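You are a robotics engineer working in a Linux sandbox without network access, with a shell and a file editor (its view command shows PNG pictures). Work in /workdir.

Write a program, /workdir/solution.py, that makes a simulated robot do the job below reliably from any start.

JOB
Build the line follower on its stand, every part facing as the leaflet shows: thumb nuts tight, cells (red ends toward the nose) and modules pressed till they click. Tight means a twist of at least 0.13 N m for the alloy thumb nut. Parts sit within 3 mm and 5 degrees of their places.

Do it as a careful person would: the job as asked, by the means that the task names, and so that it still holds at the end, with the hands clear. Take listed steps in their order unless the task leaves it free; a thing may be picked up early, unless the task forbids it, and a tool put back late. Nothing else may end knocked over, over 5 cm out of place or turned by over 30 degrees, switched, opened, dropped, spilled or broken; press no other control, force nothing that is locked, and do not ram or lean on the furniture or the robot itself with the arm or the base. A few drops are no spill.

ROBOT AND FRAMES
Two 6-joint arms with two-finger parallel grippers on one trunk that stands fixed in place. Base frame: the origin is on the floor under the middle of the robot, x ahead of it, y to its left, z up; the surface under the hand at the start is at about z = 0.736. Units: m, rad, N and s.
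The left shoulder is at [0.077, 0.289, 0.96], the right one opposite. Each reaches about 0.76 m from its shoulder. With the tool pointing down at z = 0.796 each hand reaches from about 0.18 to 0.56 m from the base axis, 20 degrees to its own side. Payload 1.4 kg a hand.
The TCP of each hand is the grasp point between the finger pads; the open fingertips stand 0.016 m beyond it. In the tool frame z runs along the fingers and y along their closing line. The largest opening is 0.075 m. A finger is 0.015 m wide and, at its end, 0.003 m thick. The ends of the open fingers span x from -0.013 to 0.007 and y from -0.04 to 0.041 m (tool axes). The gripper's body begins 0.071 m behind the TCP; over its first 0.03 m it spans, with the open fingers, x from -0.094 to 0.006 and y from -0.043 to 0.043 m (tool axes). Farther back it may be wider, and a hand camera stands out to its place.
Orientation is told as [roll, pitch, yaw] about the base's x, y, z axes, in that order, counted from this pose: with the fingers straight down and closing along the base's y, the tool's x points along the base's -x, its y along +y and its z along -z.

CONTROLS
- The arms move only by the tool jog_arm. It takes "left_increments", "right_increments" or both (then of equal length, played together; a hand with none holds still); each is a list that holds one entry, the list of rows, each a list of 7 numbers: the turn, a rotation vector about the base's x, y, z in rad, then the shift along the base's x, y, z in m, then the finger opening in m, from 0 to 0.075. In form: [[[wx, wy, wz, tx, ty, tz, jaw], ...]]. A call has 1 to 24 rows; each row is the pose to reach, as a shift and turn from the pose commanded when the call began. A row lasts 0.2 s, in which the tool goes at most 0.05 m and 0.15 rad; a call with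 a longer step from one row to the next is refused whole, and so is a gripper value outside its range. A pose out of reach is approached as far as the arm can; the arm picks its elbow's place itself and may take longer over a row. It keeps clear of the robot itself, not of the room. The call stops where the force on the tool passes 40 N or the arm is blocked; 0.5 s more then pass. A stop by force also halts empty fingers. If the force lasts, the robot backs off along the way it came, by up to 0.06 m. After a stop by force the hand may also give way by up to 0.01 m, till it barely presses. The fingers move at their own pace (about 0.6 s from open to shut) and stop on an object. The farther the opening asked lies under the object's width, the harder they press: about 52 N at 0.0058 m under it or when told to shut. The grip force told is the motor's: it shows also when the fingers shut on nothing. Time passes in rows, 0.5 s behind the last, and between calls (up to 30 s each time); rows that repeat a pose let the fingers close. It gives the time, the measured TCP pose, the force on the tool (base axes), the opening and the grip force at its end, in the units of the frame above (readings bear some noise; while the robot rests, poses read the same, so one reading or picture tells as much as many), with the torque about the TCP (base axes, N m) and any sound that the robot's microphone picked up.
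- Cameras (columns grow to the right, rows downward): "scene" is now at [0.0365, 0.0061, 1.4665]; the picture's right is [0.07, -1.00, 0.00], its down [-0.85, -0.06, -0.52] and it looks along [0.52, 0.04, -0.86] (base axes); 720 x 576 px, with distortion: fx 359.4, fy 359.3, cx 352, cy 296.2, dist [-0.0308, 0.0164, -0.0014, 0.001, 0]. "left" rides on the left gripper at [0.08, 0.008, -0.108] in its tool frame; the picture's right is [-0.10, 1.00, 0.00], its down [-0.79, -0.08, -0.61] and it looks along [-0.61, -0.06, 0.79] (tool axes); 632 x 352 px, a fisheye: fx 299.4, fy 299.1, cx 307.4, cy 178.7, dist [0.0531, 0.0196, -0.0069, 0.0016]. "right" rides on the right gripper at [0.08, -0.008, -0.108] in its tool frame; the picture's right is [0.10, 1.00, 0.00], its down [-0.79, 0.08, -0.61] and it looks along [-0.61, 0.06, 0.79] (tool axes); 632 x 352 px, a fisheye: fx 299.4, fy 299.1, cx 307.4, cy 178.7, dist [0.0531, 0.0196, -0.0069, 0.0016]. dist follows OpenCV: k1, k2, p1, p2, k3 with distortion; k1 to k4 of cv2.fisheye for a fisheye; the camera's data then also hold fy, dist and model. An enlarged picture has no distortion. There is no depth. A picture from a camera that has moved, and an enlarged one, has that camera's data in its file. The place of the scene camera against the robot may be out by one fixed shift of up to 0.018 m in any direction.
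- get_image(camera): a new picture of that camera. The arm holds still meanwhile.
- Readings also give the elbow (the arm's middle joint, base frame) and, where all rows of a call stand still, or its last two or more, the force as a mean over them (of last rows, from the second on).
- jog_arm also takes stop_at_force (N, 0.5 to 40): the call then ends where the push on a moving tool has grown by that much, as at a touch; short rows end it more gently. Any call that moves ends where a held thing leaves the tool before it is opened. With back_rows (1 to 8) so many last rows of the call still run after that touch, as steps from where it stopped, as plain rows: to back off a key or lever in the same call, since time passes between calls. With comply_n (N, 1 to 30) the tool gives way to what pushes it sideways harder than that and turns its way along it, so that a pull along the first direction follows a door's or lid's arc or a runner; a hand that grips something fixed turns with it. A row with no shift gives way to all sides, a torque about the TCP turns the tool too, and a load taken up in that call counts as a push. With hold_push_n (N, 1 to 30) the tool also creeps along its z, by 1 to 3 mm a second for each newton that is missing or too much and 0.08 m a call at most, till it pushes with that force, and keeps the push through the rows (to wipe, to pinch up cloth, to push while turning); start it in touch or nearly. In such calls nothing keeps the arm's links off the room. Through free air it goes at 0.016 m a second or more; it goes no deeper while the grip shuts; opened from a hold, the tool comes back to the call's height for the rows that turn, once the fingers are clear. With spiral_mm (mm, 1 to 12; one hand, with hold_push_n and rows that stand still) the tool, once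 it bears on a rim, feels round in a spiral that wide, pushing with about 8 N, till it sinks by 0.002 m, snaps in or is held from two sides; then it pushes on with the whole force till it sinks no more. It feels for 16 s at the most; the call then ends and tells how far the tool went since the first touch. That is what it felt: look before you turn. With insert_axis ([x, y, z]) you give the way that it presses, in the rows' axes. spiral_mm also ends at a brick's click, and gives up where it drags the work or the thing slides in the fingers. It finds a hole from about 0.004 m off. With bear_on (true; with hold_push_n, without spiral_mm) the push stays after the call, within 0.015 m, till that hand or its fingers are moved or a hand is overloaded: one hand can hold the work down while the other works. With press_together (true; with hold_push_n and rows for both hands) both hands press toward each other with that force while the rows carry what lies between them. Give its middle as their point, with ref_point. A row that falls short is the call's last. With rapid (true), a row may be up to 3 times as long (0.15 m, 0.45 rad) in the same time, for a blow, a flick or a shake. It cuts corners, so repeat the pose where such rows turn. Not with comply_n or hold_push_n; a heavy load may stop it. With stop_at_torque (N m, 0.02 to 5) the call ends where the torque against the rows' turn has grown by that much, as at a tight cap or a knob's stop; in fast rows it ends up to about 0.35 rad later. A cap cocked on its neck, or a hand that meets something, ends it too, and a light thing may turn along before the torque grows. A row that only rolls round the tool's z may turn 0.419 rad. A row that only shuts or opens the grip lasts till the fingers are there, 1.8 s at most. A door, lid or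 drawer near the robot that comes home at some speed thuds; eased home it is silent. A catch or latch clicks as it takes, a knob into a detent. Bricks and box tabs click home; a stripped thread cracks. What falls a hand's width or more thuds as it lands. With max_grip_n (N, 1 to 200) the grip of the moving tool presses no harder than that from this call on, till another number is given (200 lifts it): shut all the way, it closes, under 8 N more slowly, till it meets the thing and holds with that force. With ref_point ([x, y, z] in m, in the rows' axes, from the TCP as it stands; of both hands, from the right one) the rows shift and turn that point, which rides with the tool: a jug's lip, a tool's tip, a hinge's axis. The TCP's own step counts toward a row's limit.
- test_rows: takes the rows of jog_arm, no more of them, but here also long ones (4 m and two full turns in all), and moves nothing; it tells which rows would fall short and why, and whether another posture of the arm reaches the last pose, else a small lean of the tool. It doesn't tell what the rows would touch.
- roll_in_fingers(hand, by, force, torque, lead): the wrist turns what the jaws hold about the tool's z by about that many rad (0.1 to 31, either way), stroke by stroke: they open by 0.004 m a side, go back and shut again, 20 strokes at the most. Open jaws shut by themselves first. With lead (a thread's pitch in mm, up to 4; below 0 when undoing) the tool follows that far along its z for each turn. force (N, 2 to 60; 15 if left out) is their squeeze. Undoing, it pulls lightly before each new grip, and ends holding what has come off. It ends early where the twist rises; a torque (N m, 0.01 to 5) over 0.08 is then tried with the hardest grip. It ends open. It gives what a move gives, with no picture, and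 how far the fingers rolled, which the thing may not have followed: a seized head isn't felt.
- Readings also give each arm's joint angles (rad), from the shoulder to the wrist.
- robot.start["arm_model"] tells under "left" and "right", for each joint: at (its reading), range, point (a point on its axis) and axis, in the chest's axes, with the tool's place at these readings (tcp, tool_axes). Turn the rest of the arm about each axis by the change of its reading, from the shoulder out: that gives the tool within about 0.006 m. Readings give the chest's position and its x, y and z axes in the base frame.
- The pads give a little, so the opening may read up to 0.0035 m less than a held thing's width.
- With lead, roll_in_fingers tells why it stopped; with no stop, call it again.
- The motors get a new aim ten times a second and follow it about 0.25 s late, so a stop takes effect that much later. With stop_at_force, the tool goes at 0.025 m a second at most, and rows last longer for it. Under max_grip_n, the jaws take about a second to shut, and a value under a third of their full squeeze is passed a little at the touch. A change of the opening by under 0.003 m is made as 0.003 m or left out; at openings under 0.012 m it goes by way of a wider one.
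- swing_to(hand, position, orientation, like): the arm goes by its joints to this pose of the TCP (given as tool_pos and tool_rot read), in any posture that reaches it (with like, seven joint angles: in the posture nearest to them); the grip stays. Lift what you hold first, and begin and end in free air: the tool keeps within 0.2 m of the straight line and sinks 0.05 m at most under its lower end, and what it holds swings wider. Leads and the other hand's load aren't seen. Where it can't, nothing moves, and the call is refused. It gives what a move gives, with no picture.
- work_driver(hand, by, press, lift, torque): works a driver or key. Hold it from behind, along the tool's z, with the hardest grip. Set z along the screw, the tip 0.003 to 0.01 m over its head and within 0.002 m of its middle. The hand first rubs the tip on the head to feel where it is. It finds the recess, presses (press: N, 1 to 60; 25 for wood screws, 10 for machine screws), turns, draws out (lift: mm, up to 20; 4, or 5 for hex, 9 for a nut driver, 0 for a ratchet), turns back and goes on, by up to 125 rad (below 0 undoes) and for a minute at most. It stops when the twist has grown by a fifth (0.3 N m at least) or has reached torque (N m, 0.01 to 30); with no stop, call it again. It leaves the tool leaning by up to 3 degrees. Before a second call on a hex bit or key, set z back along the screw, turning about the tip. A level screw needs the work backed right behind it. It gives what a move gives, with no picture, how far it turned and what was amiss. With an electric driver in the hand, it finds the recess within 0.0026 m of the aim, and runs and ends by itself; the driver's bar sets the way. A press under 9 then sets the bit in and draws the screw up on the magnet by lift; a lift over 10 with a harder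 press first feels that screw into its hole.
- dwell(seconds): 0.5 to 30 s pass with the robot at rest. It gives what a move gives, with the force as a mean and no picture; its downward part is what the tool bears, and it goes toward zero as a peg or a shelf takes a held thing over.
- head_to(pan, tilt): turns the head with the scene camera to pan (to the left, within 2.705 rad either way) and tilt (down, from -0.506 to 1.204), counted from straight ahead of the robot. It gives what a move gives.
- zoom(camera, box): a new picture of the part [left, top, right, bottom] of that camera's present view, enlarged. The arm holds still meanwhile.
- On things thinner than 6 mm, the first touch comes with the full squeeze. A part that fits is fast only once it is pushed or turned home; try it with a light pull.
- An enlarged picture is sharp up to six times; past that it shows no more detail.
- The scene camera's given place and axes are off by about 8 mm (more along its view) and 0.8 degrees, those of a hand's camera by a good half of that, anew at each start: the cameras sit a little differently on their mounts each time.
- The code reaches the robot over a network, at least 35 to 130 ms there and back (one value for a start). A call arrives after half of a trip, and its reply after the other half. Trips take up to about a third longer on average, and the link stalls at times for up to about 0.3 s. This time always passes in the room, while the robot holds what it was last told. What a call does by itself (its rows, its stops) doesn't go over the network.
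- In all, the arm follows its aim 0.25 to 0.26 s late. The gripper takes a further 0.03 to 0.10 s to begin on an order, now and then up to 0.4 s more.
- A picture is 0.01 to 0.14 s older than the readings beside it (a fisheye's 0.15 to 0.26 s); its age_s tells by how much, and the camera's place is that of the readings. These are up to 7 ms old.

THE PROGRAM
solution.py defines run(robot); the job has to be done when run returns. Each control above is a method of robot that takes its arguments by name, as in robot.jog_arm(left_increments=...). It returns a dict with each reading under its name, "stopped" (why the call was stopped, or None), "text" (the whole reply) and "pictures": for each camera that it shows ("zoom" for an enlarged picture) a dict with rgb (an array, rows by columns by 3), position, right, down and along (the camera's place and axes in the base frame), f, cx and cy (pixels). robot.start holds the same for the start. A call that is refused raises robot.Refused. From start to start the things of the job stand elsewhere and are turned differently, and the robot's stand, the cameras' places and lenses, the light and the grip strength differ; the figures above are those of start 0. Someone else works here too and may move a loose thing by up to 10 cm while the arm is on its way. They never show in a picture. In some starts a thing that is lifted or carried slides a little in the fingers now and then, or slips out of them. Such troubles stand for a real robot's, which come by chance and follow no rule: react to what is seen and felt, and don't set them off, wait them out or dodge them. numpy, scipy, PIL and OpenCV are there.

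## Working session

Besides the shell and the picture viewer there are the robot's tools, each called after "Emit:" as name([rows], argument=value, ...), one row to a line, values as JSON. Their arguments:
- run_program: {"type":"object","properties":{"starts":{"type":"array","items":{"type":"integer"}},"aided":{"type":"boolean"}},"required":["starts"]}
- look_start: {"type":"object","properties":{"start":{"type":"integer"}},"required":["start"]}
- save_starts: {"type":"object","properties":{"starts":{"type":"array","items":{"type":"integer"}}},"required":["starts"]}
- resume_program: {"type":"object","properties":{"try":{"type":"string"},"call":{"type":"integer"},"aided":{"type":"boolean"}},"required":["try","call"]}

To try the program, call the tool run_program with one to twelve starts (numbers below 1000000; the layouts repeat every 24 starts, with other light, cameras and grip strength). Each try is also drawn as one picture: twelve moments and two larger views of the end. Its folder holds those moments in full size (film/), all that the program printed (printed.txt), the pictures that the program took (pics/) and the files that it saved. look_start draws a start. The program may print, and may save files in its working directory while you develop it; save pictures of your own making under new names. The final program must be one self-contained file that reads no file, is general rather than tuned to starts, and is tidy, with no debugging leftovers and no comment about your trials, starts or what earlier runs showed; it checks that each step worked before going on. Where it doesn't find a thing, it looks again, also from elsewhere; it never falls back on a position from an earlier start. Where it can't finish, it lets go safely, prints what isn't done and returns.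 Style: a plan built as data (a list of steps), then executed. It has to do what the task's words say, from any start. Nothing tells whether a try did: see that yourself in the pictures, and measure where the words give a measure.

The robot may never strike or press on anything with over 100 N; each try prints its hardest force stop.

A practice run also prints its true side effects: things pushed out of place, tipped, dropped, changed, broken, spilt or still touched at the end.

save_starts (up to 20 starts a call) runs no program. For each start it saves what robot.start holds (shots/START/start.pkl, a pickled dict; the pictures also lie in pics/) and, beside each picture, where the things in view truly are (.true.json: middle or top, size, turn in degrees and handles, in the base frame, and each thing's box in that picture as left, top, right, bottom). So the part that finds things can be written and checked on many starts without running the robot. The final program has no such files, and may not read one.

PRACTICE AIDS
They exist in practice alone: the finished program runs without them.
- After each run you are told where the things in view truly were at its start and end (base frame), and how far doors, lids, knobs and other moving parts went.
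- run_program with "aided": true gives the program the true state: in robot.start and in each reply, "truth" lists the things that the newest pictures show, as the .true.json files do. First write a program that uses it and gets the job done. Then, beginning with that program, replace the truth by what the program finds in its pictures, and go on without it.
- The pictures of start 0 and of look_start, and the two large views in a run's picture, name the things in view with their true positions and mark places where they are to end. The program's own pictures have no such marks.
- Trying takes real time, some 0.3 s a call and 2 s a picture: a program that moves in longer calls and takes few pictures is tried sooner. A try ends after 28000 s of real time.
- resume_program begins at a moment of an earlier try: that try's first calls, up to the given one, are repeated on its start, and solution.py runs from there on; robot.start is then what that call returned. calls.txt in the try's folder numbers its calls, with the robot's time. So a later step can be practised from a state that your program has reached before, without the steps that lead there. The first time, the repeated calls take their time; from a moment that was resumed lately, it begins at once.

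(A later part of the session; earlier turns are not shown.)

```bash
cd /workdir/dev; cat src/k_handle.py; cat src/l_fit.py
```

```text
# ----------------------------------------------------------------------------
# Picking up and putting down
# ----------------------------------------------------------------------------

HOVER = 0.03
PROD = 0.004
RAKING = 0.04
TIP = np.array([0, 0, 0.014])


def backed(tool, distance):
    """A pose of the tool, drawn back in the plane of its fingers and as steeply as may be."""
    closing = tool[:3, 1]
    return shift(*(distance * unit(UP - closing * closing[2]))) @ tool


def nearest_likeness(kind, pose, reference):
    """Of the poses in which a part looks the same, the one that is turned least from another."""
    likenesses = pose @ SYMMETRIES[kind]
    return likenesses[np.argmax(np.sum(likenesses[:, :3, :3] * reference[:3, :3], axis=(1, 2)))]


def see_held(shop, hand, view):
    """Find how a part sits in the fingers; it may have slid or turned between the pads."""
    tool, solid = view.pose @ inverse(hand.mount), hand.held.solid
    others = shop.landmarks() + shop.clutter() + [(gripper(hand.gap), tool)]
    axes, pivot = np.kron(np.eye(2), tool[:3, :3]), apply(tool, np.array([0, 0, 0.012]))

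    def fitted(expected, start, spread, reaches):
        prior = axes @ stiffness(np.array([1, 3 * spread, 1]) * DEG, np.array([1.5 * spread, 0.5, 0.4 * spread]) * MM) @ axes.T
        fit = fit_edges([view], [(solid, expected)], others, pivot, 4 * prior, reaches, start @ inverse(expected), 4)
        return fit, fit.motion @ expected

    fit, pose = fitted(tool @ hand.first_hold, tool @ hand.hold, 1, (16, 8, 4, 3))
    if fit.match < min(0.6, hand.match - 0.1):
        guesses = []
        for angle in np.array([0, -10, 10, -22, 22, -36, 36]) * DEG:
            turned = turn_about(rot(tool[:3, 1] * angle), pivot) @ tool @ hand.hold
            for score, turn in search_shift(view, [(solid, turned)], others, 0.1 * view.f):
                guesses.append((score * (1 - 0.4 * abs(angle)), shift(*(apply(turn, pivot) - pivot)) @ turned))
        starts = [guess for _, guess in sorted(guesses, key=lambda guess: -guess[0])[:3]]
        ray = unit(pivot - view.pose[:3, 3])
        starts = [shift(*(depth * MM * ray)) @ start for start in starts for depth in (0, 7, -7)]
        slid = max([(fit, pose)] + [fitted(start, start, 5, (14, 7, 4, 3)) for start in starts], key=lambda item: item[0].worth)
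        say('  slide search', fit.match, fit.worth, slid[0].match, slid[0].worth, fmt(axes.T @ twist_of(slid[1] @ inverse(pose), pivot)))  #D
        if slid[0].match > fit.match + 0.1:
            fit, pose = slid
            hand.first_hold = inverse(tool) @ pose
    say('  held', fit.match, fmt(axes.T @ twist_of(pose @ inverse(tool @ hand.hold), pivot)))  #D
    hand.hold, hand.match = inverse(tool) @ pose, fit.match
    snap('held', view, shop.landmarks() + hand.bodies(tool), shop.clutter())  #D
    if 0 < fit.match < 0.3:
        raise Trouble(f"the {hand.held.kind} does not show in the fingers")


def inspect(shop, hand, width=0.0):
    """Look at a held part and at what is round it."""
    middle = apply(hand.load, hand.held.solid.middle)
    see_held(shop, hand, shop.look(hand, middle, max(width, 0.13, hand.held.solid.span + 0.03)))


def close_on(shop, part, start):
    """From above a part, bring the fingers round it and shut them."""
    hand, grip, width = start.hand, start.grip, start.width
    tool = part.pose @ grip
    hand.approach(tool)
    say('  at grip', fmt(difference(hand.pose, tool)))  #D
    hand.settle(tool, apply(tool, TIP), np.diag(1 / np.r_[[min(0.03, 0.5 * MM / width)] * 3, MM, MM, 0.8 * MM]))
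    miss = inverse(hand.pose) @ tool
    say('  settled', fmt(difference(hand.pose, tool)), hand.force)  #D
    if norm(miss[:3, 3]) > 0.004:
        raise Trouble(f"the fingers do not get round the {part.kind}")
    hand.grip(0)
    say('  gripped', hand.gap / MM, 'of', width / MM, hand.reply[hand.hand + '_grasp_force'])  #D
    if not width - 0.0042 < hand.gap < width + 0.001 + 0.02 * abs(start.skew):
        raise Trouble(f"the fingers have missed the {part.kind}")
    in_plane = difference(inverse(hand.pose) @ tool, np.eye(4)) * [0, 1, 0, 1, 0, 1]
    hand.hold = hand.first_hold = moved(np.eye(4), in_plane) @ inverse(grip)
    hand.held, hand.width, hand.weight, hand.match = part, width, WEIGHTS.get(part.kind, 0.0), 1.0
    part.on_rest = part.on_chassis = False
    shop.parts.remove(part)


def rake_strokes(shop, journey):
    """The ways to set the fingertips behind a part and draw it along: for each its cost, the hand, its first pose and the way."""
    part, terrain = journey.part, shop.terrain()
    outline, fingers = apply(part.pose, outer_points(part.kind)), opened(np.vstack([FINGERTIPS, FINGER_ROOTS]), PROD)
    turns = np.array([rot_z(azimuth) @ rot_y(lean * DEG) @ rot_z(roll) @ TOOL_DOWN for azimuth in np.arange(24) * np.pi / 12
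                      for lean in (8, 25, 40, 50, 57) for roll in np.arange(12) * np.pi / 6])
    soles = np.c_[turns[:, :2, 2] * 0.015, apply(frame(turns), opened(FINGERTIPS, PROD))[..., 2].min(1)]
    for way, share in itertools.product(COMPASS, (0.35, 0.65)):
        drops = journey.terrain.clearance(outline + np.outer(np.linspace(0.2, 1, 9) * RAKING, way)[:, None], 2)
        if drops.min() < -2 * MM:
            continue
        later = copy.copy(journey)
        later.part = Part(part.kind, shift(*RAKING * way) @ part.pose)
        worth = min(later.any_start().cost, 30 + 10 * way[1]) + drops.max() / MM + 8 * share
        tools = frame(turns, np.r_[part.middle[:2], np.interp(share, (0, 1), (outline[:, 2].min(), outline[:, 2].max()))] - soles)
        for _ in range(int(part.solid.span / 0.004) + 12):
            tools[terrain.clearance(apply(tools, fingers), 3) < 0, :3, 3] -= 2 * MM * way
        stroke = np.array([shift(*step) @ tools for step in (HOVER * UP, 0 * way, RAKING / 2 * way, RAKING * way)])
        clear = ((terrain.clearance(apply(tools, fingers), 3) >= 0) & (journey.terrain.clearance(apply(stroke, fingers), 3).min(0) >= 0)
                 & (terrain.clearance(apply(stroke, HAND_BODY), 7).min(0) > 0.004))
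        for hand in shop.hands:
            q = hand.calibration.rough_joints(stroke)
            effort = strain(q).max(0)
            possible = clear & (effort < 1) & (plinth_clearance(hand, q).min(0) > 0)
            costs = np.where(possible, worth + 3 * effort + 3 * turns[:, 2, 2] - 2 * np.abs(turns[:, :, 1] @ way), np.inf)
            if possible.any():
                yield costs.min(), hand, tools[costs.argmin()], way


def rake(shop, journey):
    """Draw a part that cannot be gripped to where it can."""
    part, expected = journey.part, journey.part.middle
    stroke = None if part.on_rest else min(rake_strokes(shop, journey), key=lambda stroke: stroke[0], default=None)
    if stroke is None:
        raise Trouble(f"there is no way to grip the {part.kind}")
    _, hand, tool, way = stroke
    say('rake', part.kind, stroke[0], hand.hand, way, 'along', tool[:3, 2], 'closing', tool[:3, 1], (apply(tool, np.array([0, 0, .015])) - part.middle) / MM)  #D
    hand.jaw = PROD
    shop.travel(hand, hand.joints(shift(z=HOVER) @ tool))
    check_on(shop, hand, part)
    if norm(part.middle - expected) < 0.005:
        tool = shift(*(part.middle - expected)) @ tool
        hand.approach(tool)
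        hand.settle(tool, apply(tool, TIP), np.diag(1 / np.repeat([0.05, 1.5 * MM], 3)))
        say('  behind', fmt(difference(hand.pose, tool)), hand.force)  #D
        hand.follow(hand.line(shift(*(RAKING + 0.004) * way) @ tool, 0.004))
        say('  raked', fmt(difference(hand.pose, tool)), hand.force)  #D
        part.pose = lying(part.kind, part.pose[:3, :3], part.middle + RAKING * way, journey.terrain)
        hand.follow(hand.line(shift(*(HOVER * UP - 0.008 * way)) @ hand.pose, 0.008))


def pick_up(shop, journey):
    """Take the part of a journey from where it lies; gives the hand that holds it."""
    part = journey.part
    for _ in range(4):
        start, expected = journey.start(), part.pose
        if not np.isfinite(start.cost):
            rake(shop, journey)
            continue
        hand, skew = start.hand, inverse(expected) @ turn_about(rot_z(start.skew), part.middle) @ expected
        grip, hand.jaw = skew @ start.grip, start.opening
        shop.travel(hand, hand.joints(backed(expected @ grip, HOVER)))
        check_on(shop, hand, part)
        part.pose = nearest_likeness(part.kind, part.pose, expected)
        change = difference(part.pose @ grip, expected @ grip)
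        say('  found off by', fmt(change))  #D
        if norm(change[3:]) < 0.005 and norm(change[:3]) < 9 * DEG:
            part.pose = part.pose @ skew
            close_on(shop, part, start)
            hand.follow(hand.line(backed(hand.pose, HOVER), 0.011))
            inspect(shop, hand)
            return hand
    raise Trouble(f"the {part.kind} is never where it was seen")


def let_go(shop, hand, opening):
    """Open the fingers, so that the part belongs to the bench again."""
    part = hand.give_up()
    shop.parts.append(part)
    hand.grip(opening)
    return part


def withdraw(hand):
    hand.follow(hand.line(backed(hand.pose, 0.024), 0.009))


def put_down(shop, hand, pose, opening):
    kind, terrain = hand.held.kind, shop.terrain()
    shop.travel(hand, hand.joints(shift(z=0.02) @ pose @ inverse(hand.hold)))
    inspect(shop, hand, 0.3)
    tool = pose @ inverse(hand.hold)
    fingers = apply(tool, opened(FINGERTIPS, [hand.width, opening]).reshape(-1, 3))
    tool = shift(z=max(0.0, -terrain.clearance(fingers))) @ tool
    hand.approach(tool)
    say('  put down', fmt(difference(hand.load, pose)), hand.force)  #D
    part = let_go(shop, hand, opening)
    part.pose = lying(kind, settled(kind, pose[:3, :3]), part.middle, terrain)
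    withdraw(hand)
# ----------------------------------------------------------------------------
# Fitting a held part to its seat
# ----------------------------------------------------------------------------

ABOVE_GATE = 3.2 * MM
PRESSED_AT = {"range sensor": (3.9, 0, 30)}
FEELING = np.array([(0, 0), (1.2, 0), (-1.2, 0), (0, 0.6), (0, -0.6), (2.2, 0)]) * MM


@dataclass(frozen=True)
class Gate:
    """A narrow place on a part's way down (mm and degrees): how high above the seat it is, how far
    the part may be off there along x and y and turned about each axis, how far aside it is best led,
    how far below it the part has surely passed, by how much the part seems farther off than it is,
    and how much of a benefit of the doubt its height gets after each vain try."""
    height: float
    play: tuple
    turns: tuple
    aside: tuple = (0, 0)
    through: float = 1.8
    beyond: float = 0.5
    benefit: float = 0.0

    def gauge(self, slant):
        """What counts is how far a part is from the slanted line along which it will be dipped."""
        skew = np.eye(6)
        skew[3:5, 5] = -slant[:2]
        return skew / np.r_[np.radians(self.turns), np.multiply([*self.play, 2.0], MM)][:, None]


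def height_over(hand, goal):
    middle = hand.held.solid.middle
    return apply(hand.load, middle)[2] - apply(goal, middle)[2]


def watch(shop, hand):
    """Look at the held part near its seat, where there is no room to make up for a big slide."""
    hold = hand.hold
    inspect(shop, hand)
    slide = difference(hand.hold, hold)
    if norm(slide[:3]) > 6 * DEG or norm(slide[3:]) > 4 * MM:
        raise Trouble(f"the {hand.held.kind} has slid in the fingers")


def line_up(shop, hand, target, point, gauge):
    """Bring the held part to a pose: roughly at first, and finely once the camera has seen it close by."""
    for _ in range(3):
        hand.settle(target @ inverse(hand.hold), point, gauge / 3, 2)
        watch(shop, hand)
        miss = twist_of(target @ inverse(hand.load), point)
        say('  line up', fmt(miss), gauge @ miss)  #D
        if norm(miss[3:]) < 5 * MM:
            break
    hand.settle(target @ inverse(hand.hold), point, gauge, 8)
    say('  lined  ', gauge @ twist_of(target @ inverse(hand.load), point))  #D


def rub(hand, target, point, gate, width):
    """Let a part that bears lightly on a rim wander round a pose below it, so that it can drop in."""
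    angles = np.arange(1, 15) * np.pi / 3.5
    sizes = width * np.minimum(1, np.linspace(4, 0.5, len(angles)))
    twists = [np.r_[0, 0, 0.5 * gate.turns[2] * DEG * np.sin(1.5 * angle), MM * np.cos(angle), MM * np.sin(angle), 0] for angle in angles]
    path = [hand.joints(motion(size * twist, point) @ target @ inverse(hand.hold)) for size, twist in zip(sizes, twists)]
    hand.send(hand.aims_along(hand.q, [*path, hand.joints(target @ inverse(hand.hold))])[0])


def pass_gate(shop, hand, goal, gate, floor):
    """The part is dipped in by the shoulder alone: with all other joints at rest its way is known best."""
    sight = unit((apply(hand.load, hand.held.solid.middle) - hand.camera[:3, 3]) * [1, 1, 0])
    way = shift(*(gate.aside + gate.beyond * sight[:2]) * MM) @ goal
    height = gate.height * MM
    point = apply(way, hand.held.solid.middle * [1, 1, 0]) + height * UP
    depth = min(height - floor + 0.5 * MM, 4.5 * MM)
    mark = height - min(0.4 * depth, gate.through * MM)

    def passed():
        astray = norm(twist_of(hand.load @ inverse(way), point)[3:5])
        return height_over(hand, goal) < mark and astray < 5.5 * MM

    for toward, across in FEELING:
        if passed():
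            return
        swing = hand.calibration.jacobian(hand.q, point)[3:, 1]
        offset = toward * sight + across * np.cross(UP, sight)
        start = shift(*(offset + height * UP + ABOVE_GATE * swing / swing[2])) @ way
        if height_over(hand, start) < -2 * MM:
            hand.follow(hand.line(shift(z=MM - height_over(hand, start)) @ hand.pose, 0.002))
        elif height_over(hand, start) > 2.5 * MM:
            hand.approach(start @ inverse(hand.hold))
        line_up(shop, hand, start, point, gate.gauge(swing / swing[2]))
        fall = height_over(hand, goal) - height
        dipped = [hand.q + np.eye(6)[1] * sink / -swing[2] for sink in fall + depth * np.array([0, 0.45, 1, 1])]
        hand.send(list(hand.aim_for(np.array(dipped), np.eye(6)[1])))
        say('  dipped', fmt(difference(hand.load, goal)), 'gate', gate.height, hand.force)  #D
        if height_over(hand, goal) > height - 0.75 * depth:
            watch(shop, hand)
            say('  seen  ', fmt(difference(hand.load, goal)))  #D
        for width in (1.5, 3):
            if not passed():
                rub(hand, shift(z=height - depth) @ way, point, gate, width)
                watch(shop, hand)
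                say('  rubbed', fmt(difference(hand.load, goal)))  #D
        mark += gate.benefit * MM
    if not passed():
        raise Trouble(f"the {hand.held.kind} does not go into its seat")


def press(hand, point, force):
    hand.bear_down(point, force * np.array([0.3, 0.6, 0.85, 1, 1, 1, 0.6, 0.25, 0]))


def press_home(shop, hand, goal, gate):
    """Press harder and harder until the part clicks, and then once more, as its seat may have a second catch."""
    for force in (19, 26, 31, 31):
        clicked = hand.clicks
        press(hand, apply(hand.load, hand.held.solid.middle), force)
        say('  pressed', force, hand.clicks, fmt(difference(hand.load, goal)), hand.force)  #D
        if clicked:
            return
        if not hand.clicks:
            inspect(shop, hand)
            miss = difference(hand.load, goal)
            say('  seen  ', fmt(miss))  #D
            if norm(miss[3:5]) > 1.5 * MM or norm(miss[:3]) > 4 * DEG:
                hand.follow(hand.line(shift(z=gate.height * MM + ABOVE_GATE - miss[5]) @ hand.pose, 0.002))
                pass_gate(shop, hand, goal, gate, 0)


def press_from_above(shop, hand, part, goal):
    """Where the pads slide before a part clicks, the fingertips are set on top of it."""
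    guesses = [shift(z=height * MM) @ goal for height in (2, 7)]
    if not locate(shop, hand, part, guesses) or norm((part.middle - apply(goal, part.solid.middle))[:2]) > 3 * MM:
        raise Trouble(f"the {part.kind} does not lie in the mouth of its seat")
    hand.grip(PROD)
    point = apply(part.pose, np.array(PRESSED_AT.get(part.kind, (0, 0, 10))) * MM)
    tool = shift(*(point - apply(hand.pose, TIP))) @ hand.pose
    tool = shift(z=-Terrain([part.body]).clearance(apply(tool, opened(FINGERTIPS, PROD)))) @ tool
    hand.approach(shift(z=3 * MM) @ tool)
    hand.settle(shift(z=3 * MM) @ tool, point, np.diag(1 / np.r_[0.05, 0.05, 0.05, MM, MM, 2 * MM]))
    hand.approach(shift(z=-MM) @ tool)
    for force in (20, 27, 33, 33):
        clicked = hand.clicks
        press(hand, point, force)
        say('  prodded', force, hand.clicks, fmt(difference(hand.pose, tool)), hand.force)  #D
        if clicked:
            break
    withdraw(hand)
    if not hand.clicks:
        raise Trouble(f"the {part.kind} does not click")


def bed_down(shop, hand, goal, gate):
    """Rub a part down that hangs a little above its seat."""
    for width in (1.5, 3, 1.5):
        if height_over(hand, goal) > 1.5 * MM:
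            rub(hand, shift(z=-1.5 * MM) @ goal, apply(goal, hand.held.solid.middle), gate, width)
            inspect(shop, hand)
            say('  bedded', fmt(difference(hand.load, goal)), hand.force)  #D


def insert(shop, hand, goal, gates):
    """Lead the held part down through its gates until it rests."""
    margin = 0.014 + 2 * np.sqrt(hand.calibration.doubt(hand.joints(goal @ inverse(hand.hold)))[5, 5])
    above = shift(*gates[0].aside * np.full(2, MM), gates[0].height * MM + margin) @ goal
    shop.travel(hand, hand.joints(above @ inverse(hand.hold)))
    inspect(shop, hand, 0.2)
    hand.clicks = 0
    for gate, floor in zip(gates, [gate.height * MM + ABOVE_GATE for gate in gates[1:]] + [0]):
        pass_gate(shop, hand, goal, gate, floor)
    if height_over(hand, goal) > 1.5 * MM:
        hand.approach(shift(z=-0.5 * MM) @ goal @ inverse(hand.hold))
    say('  down', fmt(difference(hand.load, goal)), hand.force)  #D
```

```bash
cd /workdir/dev; cat src/n_plan.py src/i_search.py
```

```text
# ----------------------------------------------------------------------------
# The plan, in the order of the leaflet, and its execution
# ----------------------------------------------------------------------------


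@dataclass(frozen=True)
class Step:
    """A part, its seat (mm and degrees) on the chassis or on an earlier step's part, the gates on its way and how it is made fast."""
    name: str
    kind: str
    base: "Step | None"
    seat: tuple
    gates: tuple
    fastening: str = "none"


NEAR_BED, FAR_BED = ((Gate(26, (2, 1.5), (2, 2, 2), (0, 3 * side), beyond=0),
                      Gate(7.5, (0.8, 0.5), (1, 3, 1), (0, -0.2 * side), beyond=0)) for side in SIDES)
BAR_POSTS = (Gate(17.2, (0.6, 0.6), (1.5, 1.5, 1.5), beyond=1), Gate(6, (0.6, 1), (1.5, 1.5, 1.5), beyond=1))
STUD = (Gate(6.5, (0.55, 0.55), (2, 2, 3)),)
CELL_HOLDER = (Gate(15, (0.6, 1.5), (4, 1.5, 1.5), (-0.7, 0)), Gate(9.4, (0.4, 0.9), (4, 1, 1), (0.2, 0), 0.8, benefit=0.7))
TWO_STUDS = (Gate(14, (0.7, 0.7), (1.5, 0.8, 0.45)),)
SOCKET = (Gate(4, (0.45, 0.7), (1.2, 1.2, 1.2), through=0.7, benefit=0.25),)

DECK = Step("upper deck", "deck", None, (12, 0, 54, 0), TWO_STUDS)
PLAN = [
    Step("near drive unit", "drive unit", None, (114, -8.4, 36.5, 0), NEAR_BED),
    Step("far drive unit", "drive unit", None, (114, 8.4, 36.5, 180), FAR_BED),
    Step("clamp bar", "clamp bar", None, (114, 0, 48.8, 0), BAR_POSTS),
    Step("nut on the clamp bar", "thumb nut", None, (114, 0, 54.8, 0), STUD, "screw"),
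    Step("far cell", "cell", None, (12.25, 17.5, 35, 0), CELL_HOLDER, "click"),
    Step("near cell", "cell", None, (12.25, -17.5, 35, 0), CELL_HOLDER, "click"),
    DECK,
    Step("front nut on the deck", "thumb nut", None, (-48, 0, 57, 0), STUD, "screw"),
    Step("rear nut on the deck", "thumb nut", None, (72, 0, 57, 0), STUD, "screw"),
    Step("buzzer", "buzzer", DECK, (-31, 0, 5.5, 0), SOCKET, "click"),
    Step("driver", "driver", DECK, (-2, 0, 5.5, 0), SOCKET, "click"),
    Step("controller", "controller", DECK, (29, 0, 5.5, 0), SOCKET, "click"),
    Step("range sensor", "range sensor", None, (-78.1, 0, 26.5, 0), SOCKET, "click"),
    Step("far line sensor", "line sensor", None, (-114.1, 29, 26.5, 0), SOCKET, "click"),
    Step("near line sensor", "line sensor", None, (-114.1, -29, 26.5, 0), SOCKET, "click"),
]
TRIES = 8


def fitted_in(shop, step):
    return next((part for part in shop.parts if part.fitted == step.name), None)


def seat_of(shop, step):
    seat = frame(rot_z(step.seat[3] * DEG), np.array(step.seat[:3]) * MM)
    if step.base is None:
        return seat
    base = fitted_in(shop, step.base)
    return (base.pose if base else seat_of(shop, step.base)) @ seat


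def bring_forward(shop):
    """Parts that the growing robot would put out of reach are first laid in front of it."""
    for part in [part for part in shop.parts if not part.on_rest and part.middle[1] > 0]:
        last = max(k for k, step in enumerate(PLAN) if step.kind == part.kind)
        now, later = (Journey(shop, part, seat_of(shop, PLAN[last])) for _ in range(2))
        later.terrain = Terrain([(SOLIDS[step.kind], seat_of(shop, step)) for step in PLAN[:last]], now.terrain)
        if abs(part.middle[0]) < 0.22 and not later.any_start().cost < now.any_start().cost + 1:
            hand = pick_up(shop, now)
            pose, _, opening = now.next_stop(hand, aside=True)
            put_down(shop, hand, pose, opening)


def fetch(shop, step, seat):
    """Take up a part for a seat, with stops for a new grip if need be; gives the hand, the part's pose in the seat and the opening there."""
    journeys = [Journey(shop, part, seat) for part in shop.parts if part.kind == step.kind and not part.fitted]
    if not journeys:
        raise Trouble(f"no {step.kind} is to be found")
    journey = min(journeys, key=lambda journey: (not journey.part.on_chassis, journey.best_start().cost))
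    for _ in range(6):
        hand = pick_up(shop, journey)
        pose, arrived, opening = journey.next_stop(hand)
        if arrived:
            return hand, pose, opening
        put_down(shop, hand, pose, opening)
    raise Trouble(f"the {step.kind} cannot be turned the right way up")


def sits(shop, hand, part, pose):
    """Whether a part is seen in its seat, from where the hand is or else from two other places."""
    cameras = []
    for turn in range(3):
        if turn:
            hand, q = shop.viewpoint(part.middle, 0.19, shop.hands, 0.5, cameras)
            shop.travel(hand, q)
        cameras.append(hand.camera[:3, 3])
        if locate(shop, hand, part, [pose, part.pose, *overturned(part.kind, pose)]):
            level = nearest_likeness(part.kind, pose, part.pose)
            miss = twist_of(part.pose @ inverse(level), part.middle)
            if norm(miss[3:]) < 2.8 * MM and norm(miss[:3]) < 4.8 * DEG:
                part.pose = motion(miss * [0, 0, 1, 1, 1, 0], part.middle) @ level
                return True
    return False


def carry_out(shop, step):
    """Bring a part to its seat, make it fast and see that it sits."""
    seat, part = seat_of(shop, step), fitted_in(shop, step)
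    if part is None:
        hand, pose, opening = fetch(shop, step, seat)
        checkpoint('held', shop)  #D
        hand.held.thread = THREAD * (step.fastening == "screw")
        pose = shift(z=hand.held.thread) @ pose
        insert(shop, hand, pose, step.gates)
        if step.fastening == "click":
            press_home(shop, hand, pose, step.gates[-1])
        else:
            bed_down(shop, hand, pose, step.gates[-1])
        part = let_go(shop, hand, opening)
        part.on_chassis = True
        withdraw(hand)
        if step.fastening == "click" and not hand.clicks:
            press_from_above(shop, hand, part, pose)
        if not sits(shop, hand, part, pose):
            if step.fastening != "click":
                raise Trouble(f"the {step.kind} does not sit right")
            print(f"The {step.name} has clicked, but is not seen to sit right.")
            part.pose = pose
        part.fitted = step.name
    if step.fastening == "screw" and not sits(shop, Spanner(shop, part, seat).tighten(), part, nearest_likeness(part.kind, seat, part.pose)):
        raise Trouble("the thumb nut is not all the way down")


def recover(shop):
    """After a trouble, get both hands empty and clear."""
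    for hand in shop.hands:
        if hand.held and hand.empty:
            lose(shop, hand.give_up())
        elif hand.held:
            pose, _, opening = Journey(shop, hand.held, hand.load).next_stop(hand, aside=True)
            put_down(shop, hand, pose, opening)
        elif hand.gap > hand.jaw + 0.002:
            hand.grip(min(hand.gap + 0.008, OPEN))
        way = shop.way_up(hand, hand.q, shop.terrain())[1:]
        if way and hand is shop.working:
            hand.follow(way)


def attempt(shop, action):
    """Try an action again and again, with things put in order after each trouble; gives the last trouble if all fail.

    A hand that was held up has learnt a false friction, which is forgotten, and it shuns that pose from then on.
    """
    trouble, frictions = None, {hand: hand.friction.values for hand in shop.hands}
    for _ in range(TRIES):
        try:
            if trouble:
                recover(shop)
                search(shop)
            return action(shop)
        except (Trouble, shop.robot.Refused, ValueError) as error:
            say('TROUBLE', error if isinstance(error, Trouble) else traceback.format_exc()[-700:], show=True)  #D
            trouble, hand = error, shop.working
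            if hand:
                hand.friction.values, hand.mishaps = frictions[hand], (*hand.mishaps, hand.pose)
    return trouble


def learn_mounts(shop):
    for hand in shop.hands:
        hand.learn_mount()


def find_parts(shop):
    search(shop, [(hand, np.array([-x * hand.side, y, 0])) for hand in shop.hands[::-1]
                  for x, y in ((0.12, -0.08), (0.38, -0.12), (0.25, 0.07))])


def stand_clear(shop):
    recover(shop)
    for hand in sorted(shop.hands, key=lambda hand: hand is not shop.working):
        shop.travel(hand, shop.folded(hand))


def run(robot):
    shop, steps = Workshop(robot), list(PLAN)
    trouble = attempt(shop, learn_mounts) or attempt(shop, find_parts)
    checkpoint('ready', shop)  #D
    if not trouble:
        attempt(shop, bring_forward)
    while steps and not trouble:
        say('=== STEP', len(PLAN) - len(steps), steps[0].name)  #D
        trouble = attempt(shop, partial(carry_out, step=steps[0]))
        checkpoint(f'after{len(PLAN) - len(steps)}', shop)  #D
        steps = steps if trouble else steps[1:]
    if steps:
        print(f"Stopped because {trouble}. Not done: {', '.join(step.name for step in steps)}.")
    if attempt(shop, stand_clear):
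        print("Not done: the hands could not be drawn back.")
# ----------------------------------------------------------------------------
# Searching for parts
# ----------------------------------------------------------------------------

SEARCH_GRID = np.mgrid[-0.58:0.585:0.01, -0.34:0.285:0.01, 0:0.005:0.01][..., 0].transpose(1, 2, 0)
SURVEY_DISTANCE = 0.29


def study(shop, hand, place, kinds, width, part=None):
    """Take a close view of a place and tell what lies there; a known part is first tried where it should be."""
    view = hand.view(place, width)
    others = shop.landmarks(part) + [known.body for known in shop.parts if known is not part and not known.fitted
                                     and not known.on_rest] + hand.bodies()
    scale = max(2, round(view.f * MM / norm(place - view.pose[:3, 3])))
    novelty, terrain = Novelty(view, others, scale, 15), shop.terrain(part)
    expected = part and confirm(novelty, others, part.kind, part.pose, terrain)
    findings = [expected] if part else []
    if not (part and part.on_rest and expected.match > 0.48):
        findings += identify(novelty, others, place, kinds, terrain)
    for found in findings[:2]:
        findings += [confirm(novelty, others, found.kind, pose, terrain) for pose in overturned(found.kind, found.pose)]
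    best = max(findings, key=lambda found: found.worth * (1.06 if found is expected else 1), default=None)
    say('study', place / MM, [(f.kind[:4], int(np.degrees(np.arccos(np.clip(f.pose[2, 2], -1, 1)))), int(max(f.evidence, -9999)), int(f.area), round(float(f.match), 2)) for f in ([best] + findings[:3] if best else [])])  #D
    snap('study', view, [(SOLIDS[best.kind], best.pose)] if best else others, others)  #D
    if not (best and best.sound):
        best = expected if part and expected.match > 0.48 and expected.shown > 0.4 and expected.worth > 0.6 * best.worth else None
    if best is None:
        return None
    if best.kind == "buzzer":
        best.pose = turned_buzzer(view, best.pose, others, (part or best).pose)
    return best


def turned_buzzer(view, pose, others, earlier):
    """A buzzer looks alike after a quarter turn but for its strips; where they do not show, the earlier pose decides."""
    across, along = strip_gap(view, pose, others)
    say('strips', across, along)  #D
    wrong = across > along + 0.06 if across else along < 0.04 if along else abs(pose[:3, 0] @ earlier[:3, 0]) < 0.7
    return pose @ frame(rot_z(np.pi / 2)) if wrong else pose


def take_stock(shop, hand, view):
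    """Find lost parts where they last were or among what stands out in a wide view; gives the search grid's cells that it covers."""
    novelty = Novelty(view, shop.landmarks() + shop.clutter() + shop.room + hand.bodies(), 2, 8)

    def in_sight(points):
        x, y, z = np.moveaxis(apply(inverse(view.pose), points), -1, 0)
        return (np.abs(x) < 0.85 * z) & (y > -1.4 * z) & (np.linalg.norm(points - view.pose[:3, 3], axis=-1) < 0.42)

    strayed = [part for part in shop.lost if part.pose is not None]
    for part in strayed:
        if in_sight(part.middle):
            regain(shop, study(shop, hand, part.middle, [], part.solid.span + 0.06, part))
    for _, spot in novelty.spots({MAIN_COLOURS[part.kind] for part in strayed if part.kind in MAIN_COLOURS})[:16]:
        known = any(np.min(np.linalg.norm(apply(part.pose, outer_points(part.kind))[:, :2] - spot[:2], axis=1)) < 0.009
                    for part in shop.parts)
        if shop.lost and in_sight(spot) and not known:
            kinds = {part.kind for part in shop.lost + shop.parts if not (part.fitted or part.on_rest)}
            regain(shop, study(shop, hand, spot, sorted(kinds), 0.1 if kinds <= set(LOOSE) else 0.2))
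    open_ground = cv2.erode((novelty.depth > 0.15).astype(np.uint8), np.ones((9, 9))) > 0
    pixels = view.project(SEARCH_GRID + [0, 0, 0.005])
    at = tuple(np.clip(pixels / 2, 0, np.array(novelty.shape[::-1]) - 1).astype(int).T[::-1].transpose(0, 2, 1))
    unhidden = np.linalg.norm(novelty.points[at] - SEARCH_GRID, axis=-1) < 0.03
    return view.inside(pixels, 10) & open_ground[at] & unhidden & in_sight(SEARCH_GRID)


def survey(shop, hand, q, point):
    hand.jaw = 0.015
    shop.travel(hand, q)
    view = shop.look(hand, point, 0.66)
    if not view.oriented and len(hand.calibration.sightings) < 3:
        return np.zeros(SEARCH_GRID.shape[:2], bool)
    return take_stock(shop, hand, view)


def search(shop, first_views=()):
    """Look, from ever new places, where lost parts are likeliest to be, until all are found."""
    free = within_reach(SEARCH_GRID) & (Terrain([], shop.ground).height(SEARCH_GRID) < 0.01)
    x, y = SEARCH_GRID[..., 0], SEARCH_GRID[..., 1]
    hope = np.where((np.abs(x) < 0.51) & (y > -0.29) & (y < 0.18), 1.0, 0.15)
    for part in shop.lost:
        if part.pose is not None:
            hope += 20 * np.exp(-np.sum((SEARCH_GRID - part.middle)[..., :2] ** 2, axis=-1) / 0.11 ** 2)
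    hope, cameras = hope * free, []
    for hand, point in first_views:
        hope[survey(shop, hand, shop.viewpoint(point, SURVEY_DISTANCE, [hand])[1], point)] *= 0.05
    for turn in range(16):
        if not shop.lost:
            return
        point = SEARCH_GRID[np.unravel_index(np.argmax(cv2.GaussianBlur(hope, (0, 0), 5) * free), hope.shape)]
        hope *= 1 - 0.5 * np.exp(-np.sum((SEARCH_GRID - point) ** 2, axis=-1) / 0.06 ** 2)
        try:
            hand, q = shop.viewpoint(point, SURVEY_DISTANCE - 0.05 * (turn > 5), shop.hands, 0.4 * (turn > 5), cameras)
        except Trouble:
            continue
        hope[survey(shop, hand, q, point)] *= 0.05
        cameras = cameras[-3:] + [hand.camera[:3, 3]]


def lose(shop, part):
    if part in shop.parts:
        shop.parts.remove(part)
    shop.lost.append(Part(part.kind, part.pose))


def regain(shop, found):
    """A finding takes the place of a lost part of its kind, or else of one that was seen less surely."""
    if found is None:
        return
    for stock in (shop.lost, shop.parts):
        rivals = [part for part in stock if part.kind == found.kind and (stock is shop.lost or part.match < found.match - 0.1)]
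        if rivals:
            stock.remove(min(rivals, key=lambda part: part.match))
            shop.parts.append(Part(found.kind, found.pose, match=found.match))
            return


def locate(shop, hand, part, guesses):
    """Find a part on the chassis from guesses of its pose; tells whether it shows."""
    others = [known.body for known in shop.parts if known is not part] + shop.fixtures
    view = shop.look(hand, part.middle, max(0.13, part.solid.span + 0.04))
    others += hand.bodies(view.pose @ inverse(hand.mount))
    fits = [(fit_edges([view], [(part.solid, start)], others, part.middle, stiffness(1.5 * DEG, MM), (12, 6, 3), spacing=4), start)
            for start in guesses]
    fit, start = max(fits, key=lambda item: item[0].match)
    say('  located', part.kind, fit.match, fmt(twist_of(fit.motion @ start @ inverse(guesses[0]), part.middle)))  #D
    snap('located', view, [(part.solid, fit.motion @ start)], others)  #D
    if fit.match > 0.4:
        part.pose = fit.motion @ start
    return fit.match > 0.4


def check_on(shop, hand, part):
    """Look at a part that a hand hovers over; it counts as lost if it is not there."""
    wide = shop.look(hand, part.middle, 0.4)
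    if part.on_chassis and locate(shop, hand, part, [part.pose]):
        return
    kinds = sorted({other.kind for other in [part, *shop.lost]})
    found = study(shop, hand, part.middle, kinds, max(0.11, part.solid.span + 0.05), part)
    if not found or found.kind != part.kind:
        lose(shop, part)
        take_stock(shop, hand, wide)
        raise Trouble(f"the {part.kind} is no longer where it was")
    part.pose, part.match = found.pose, 1.0
```

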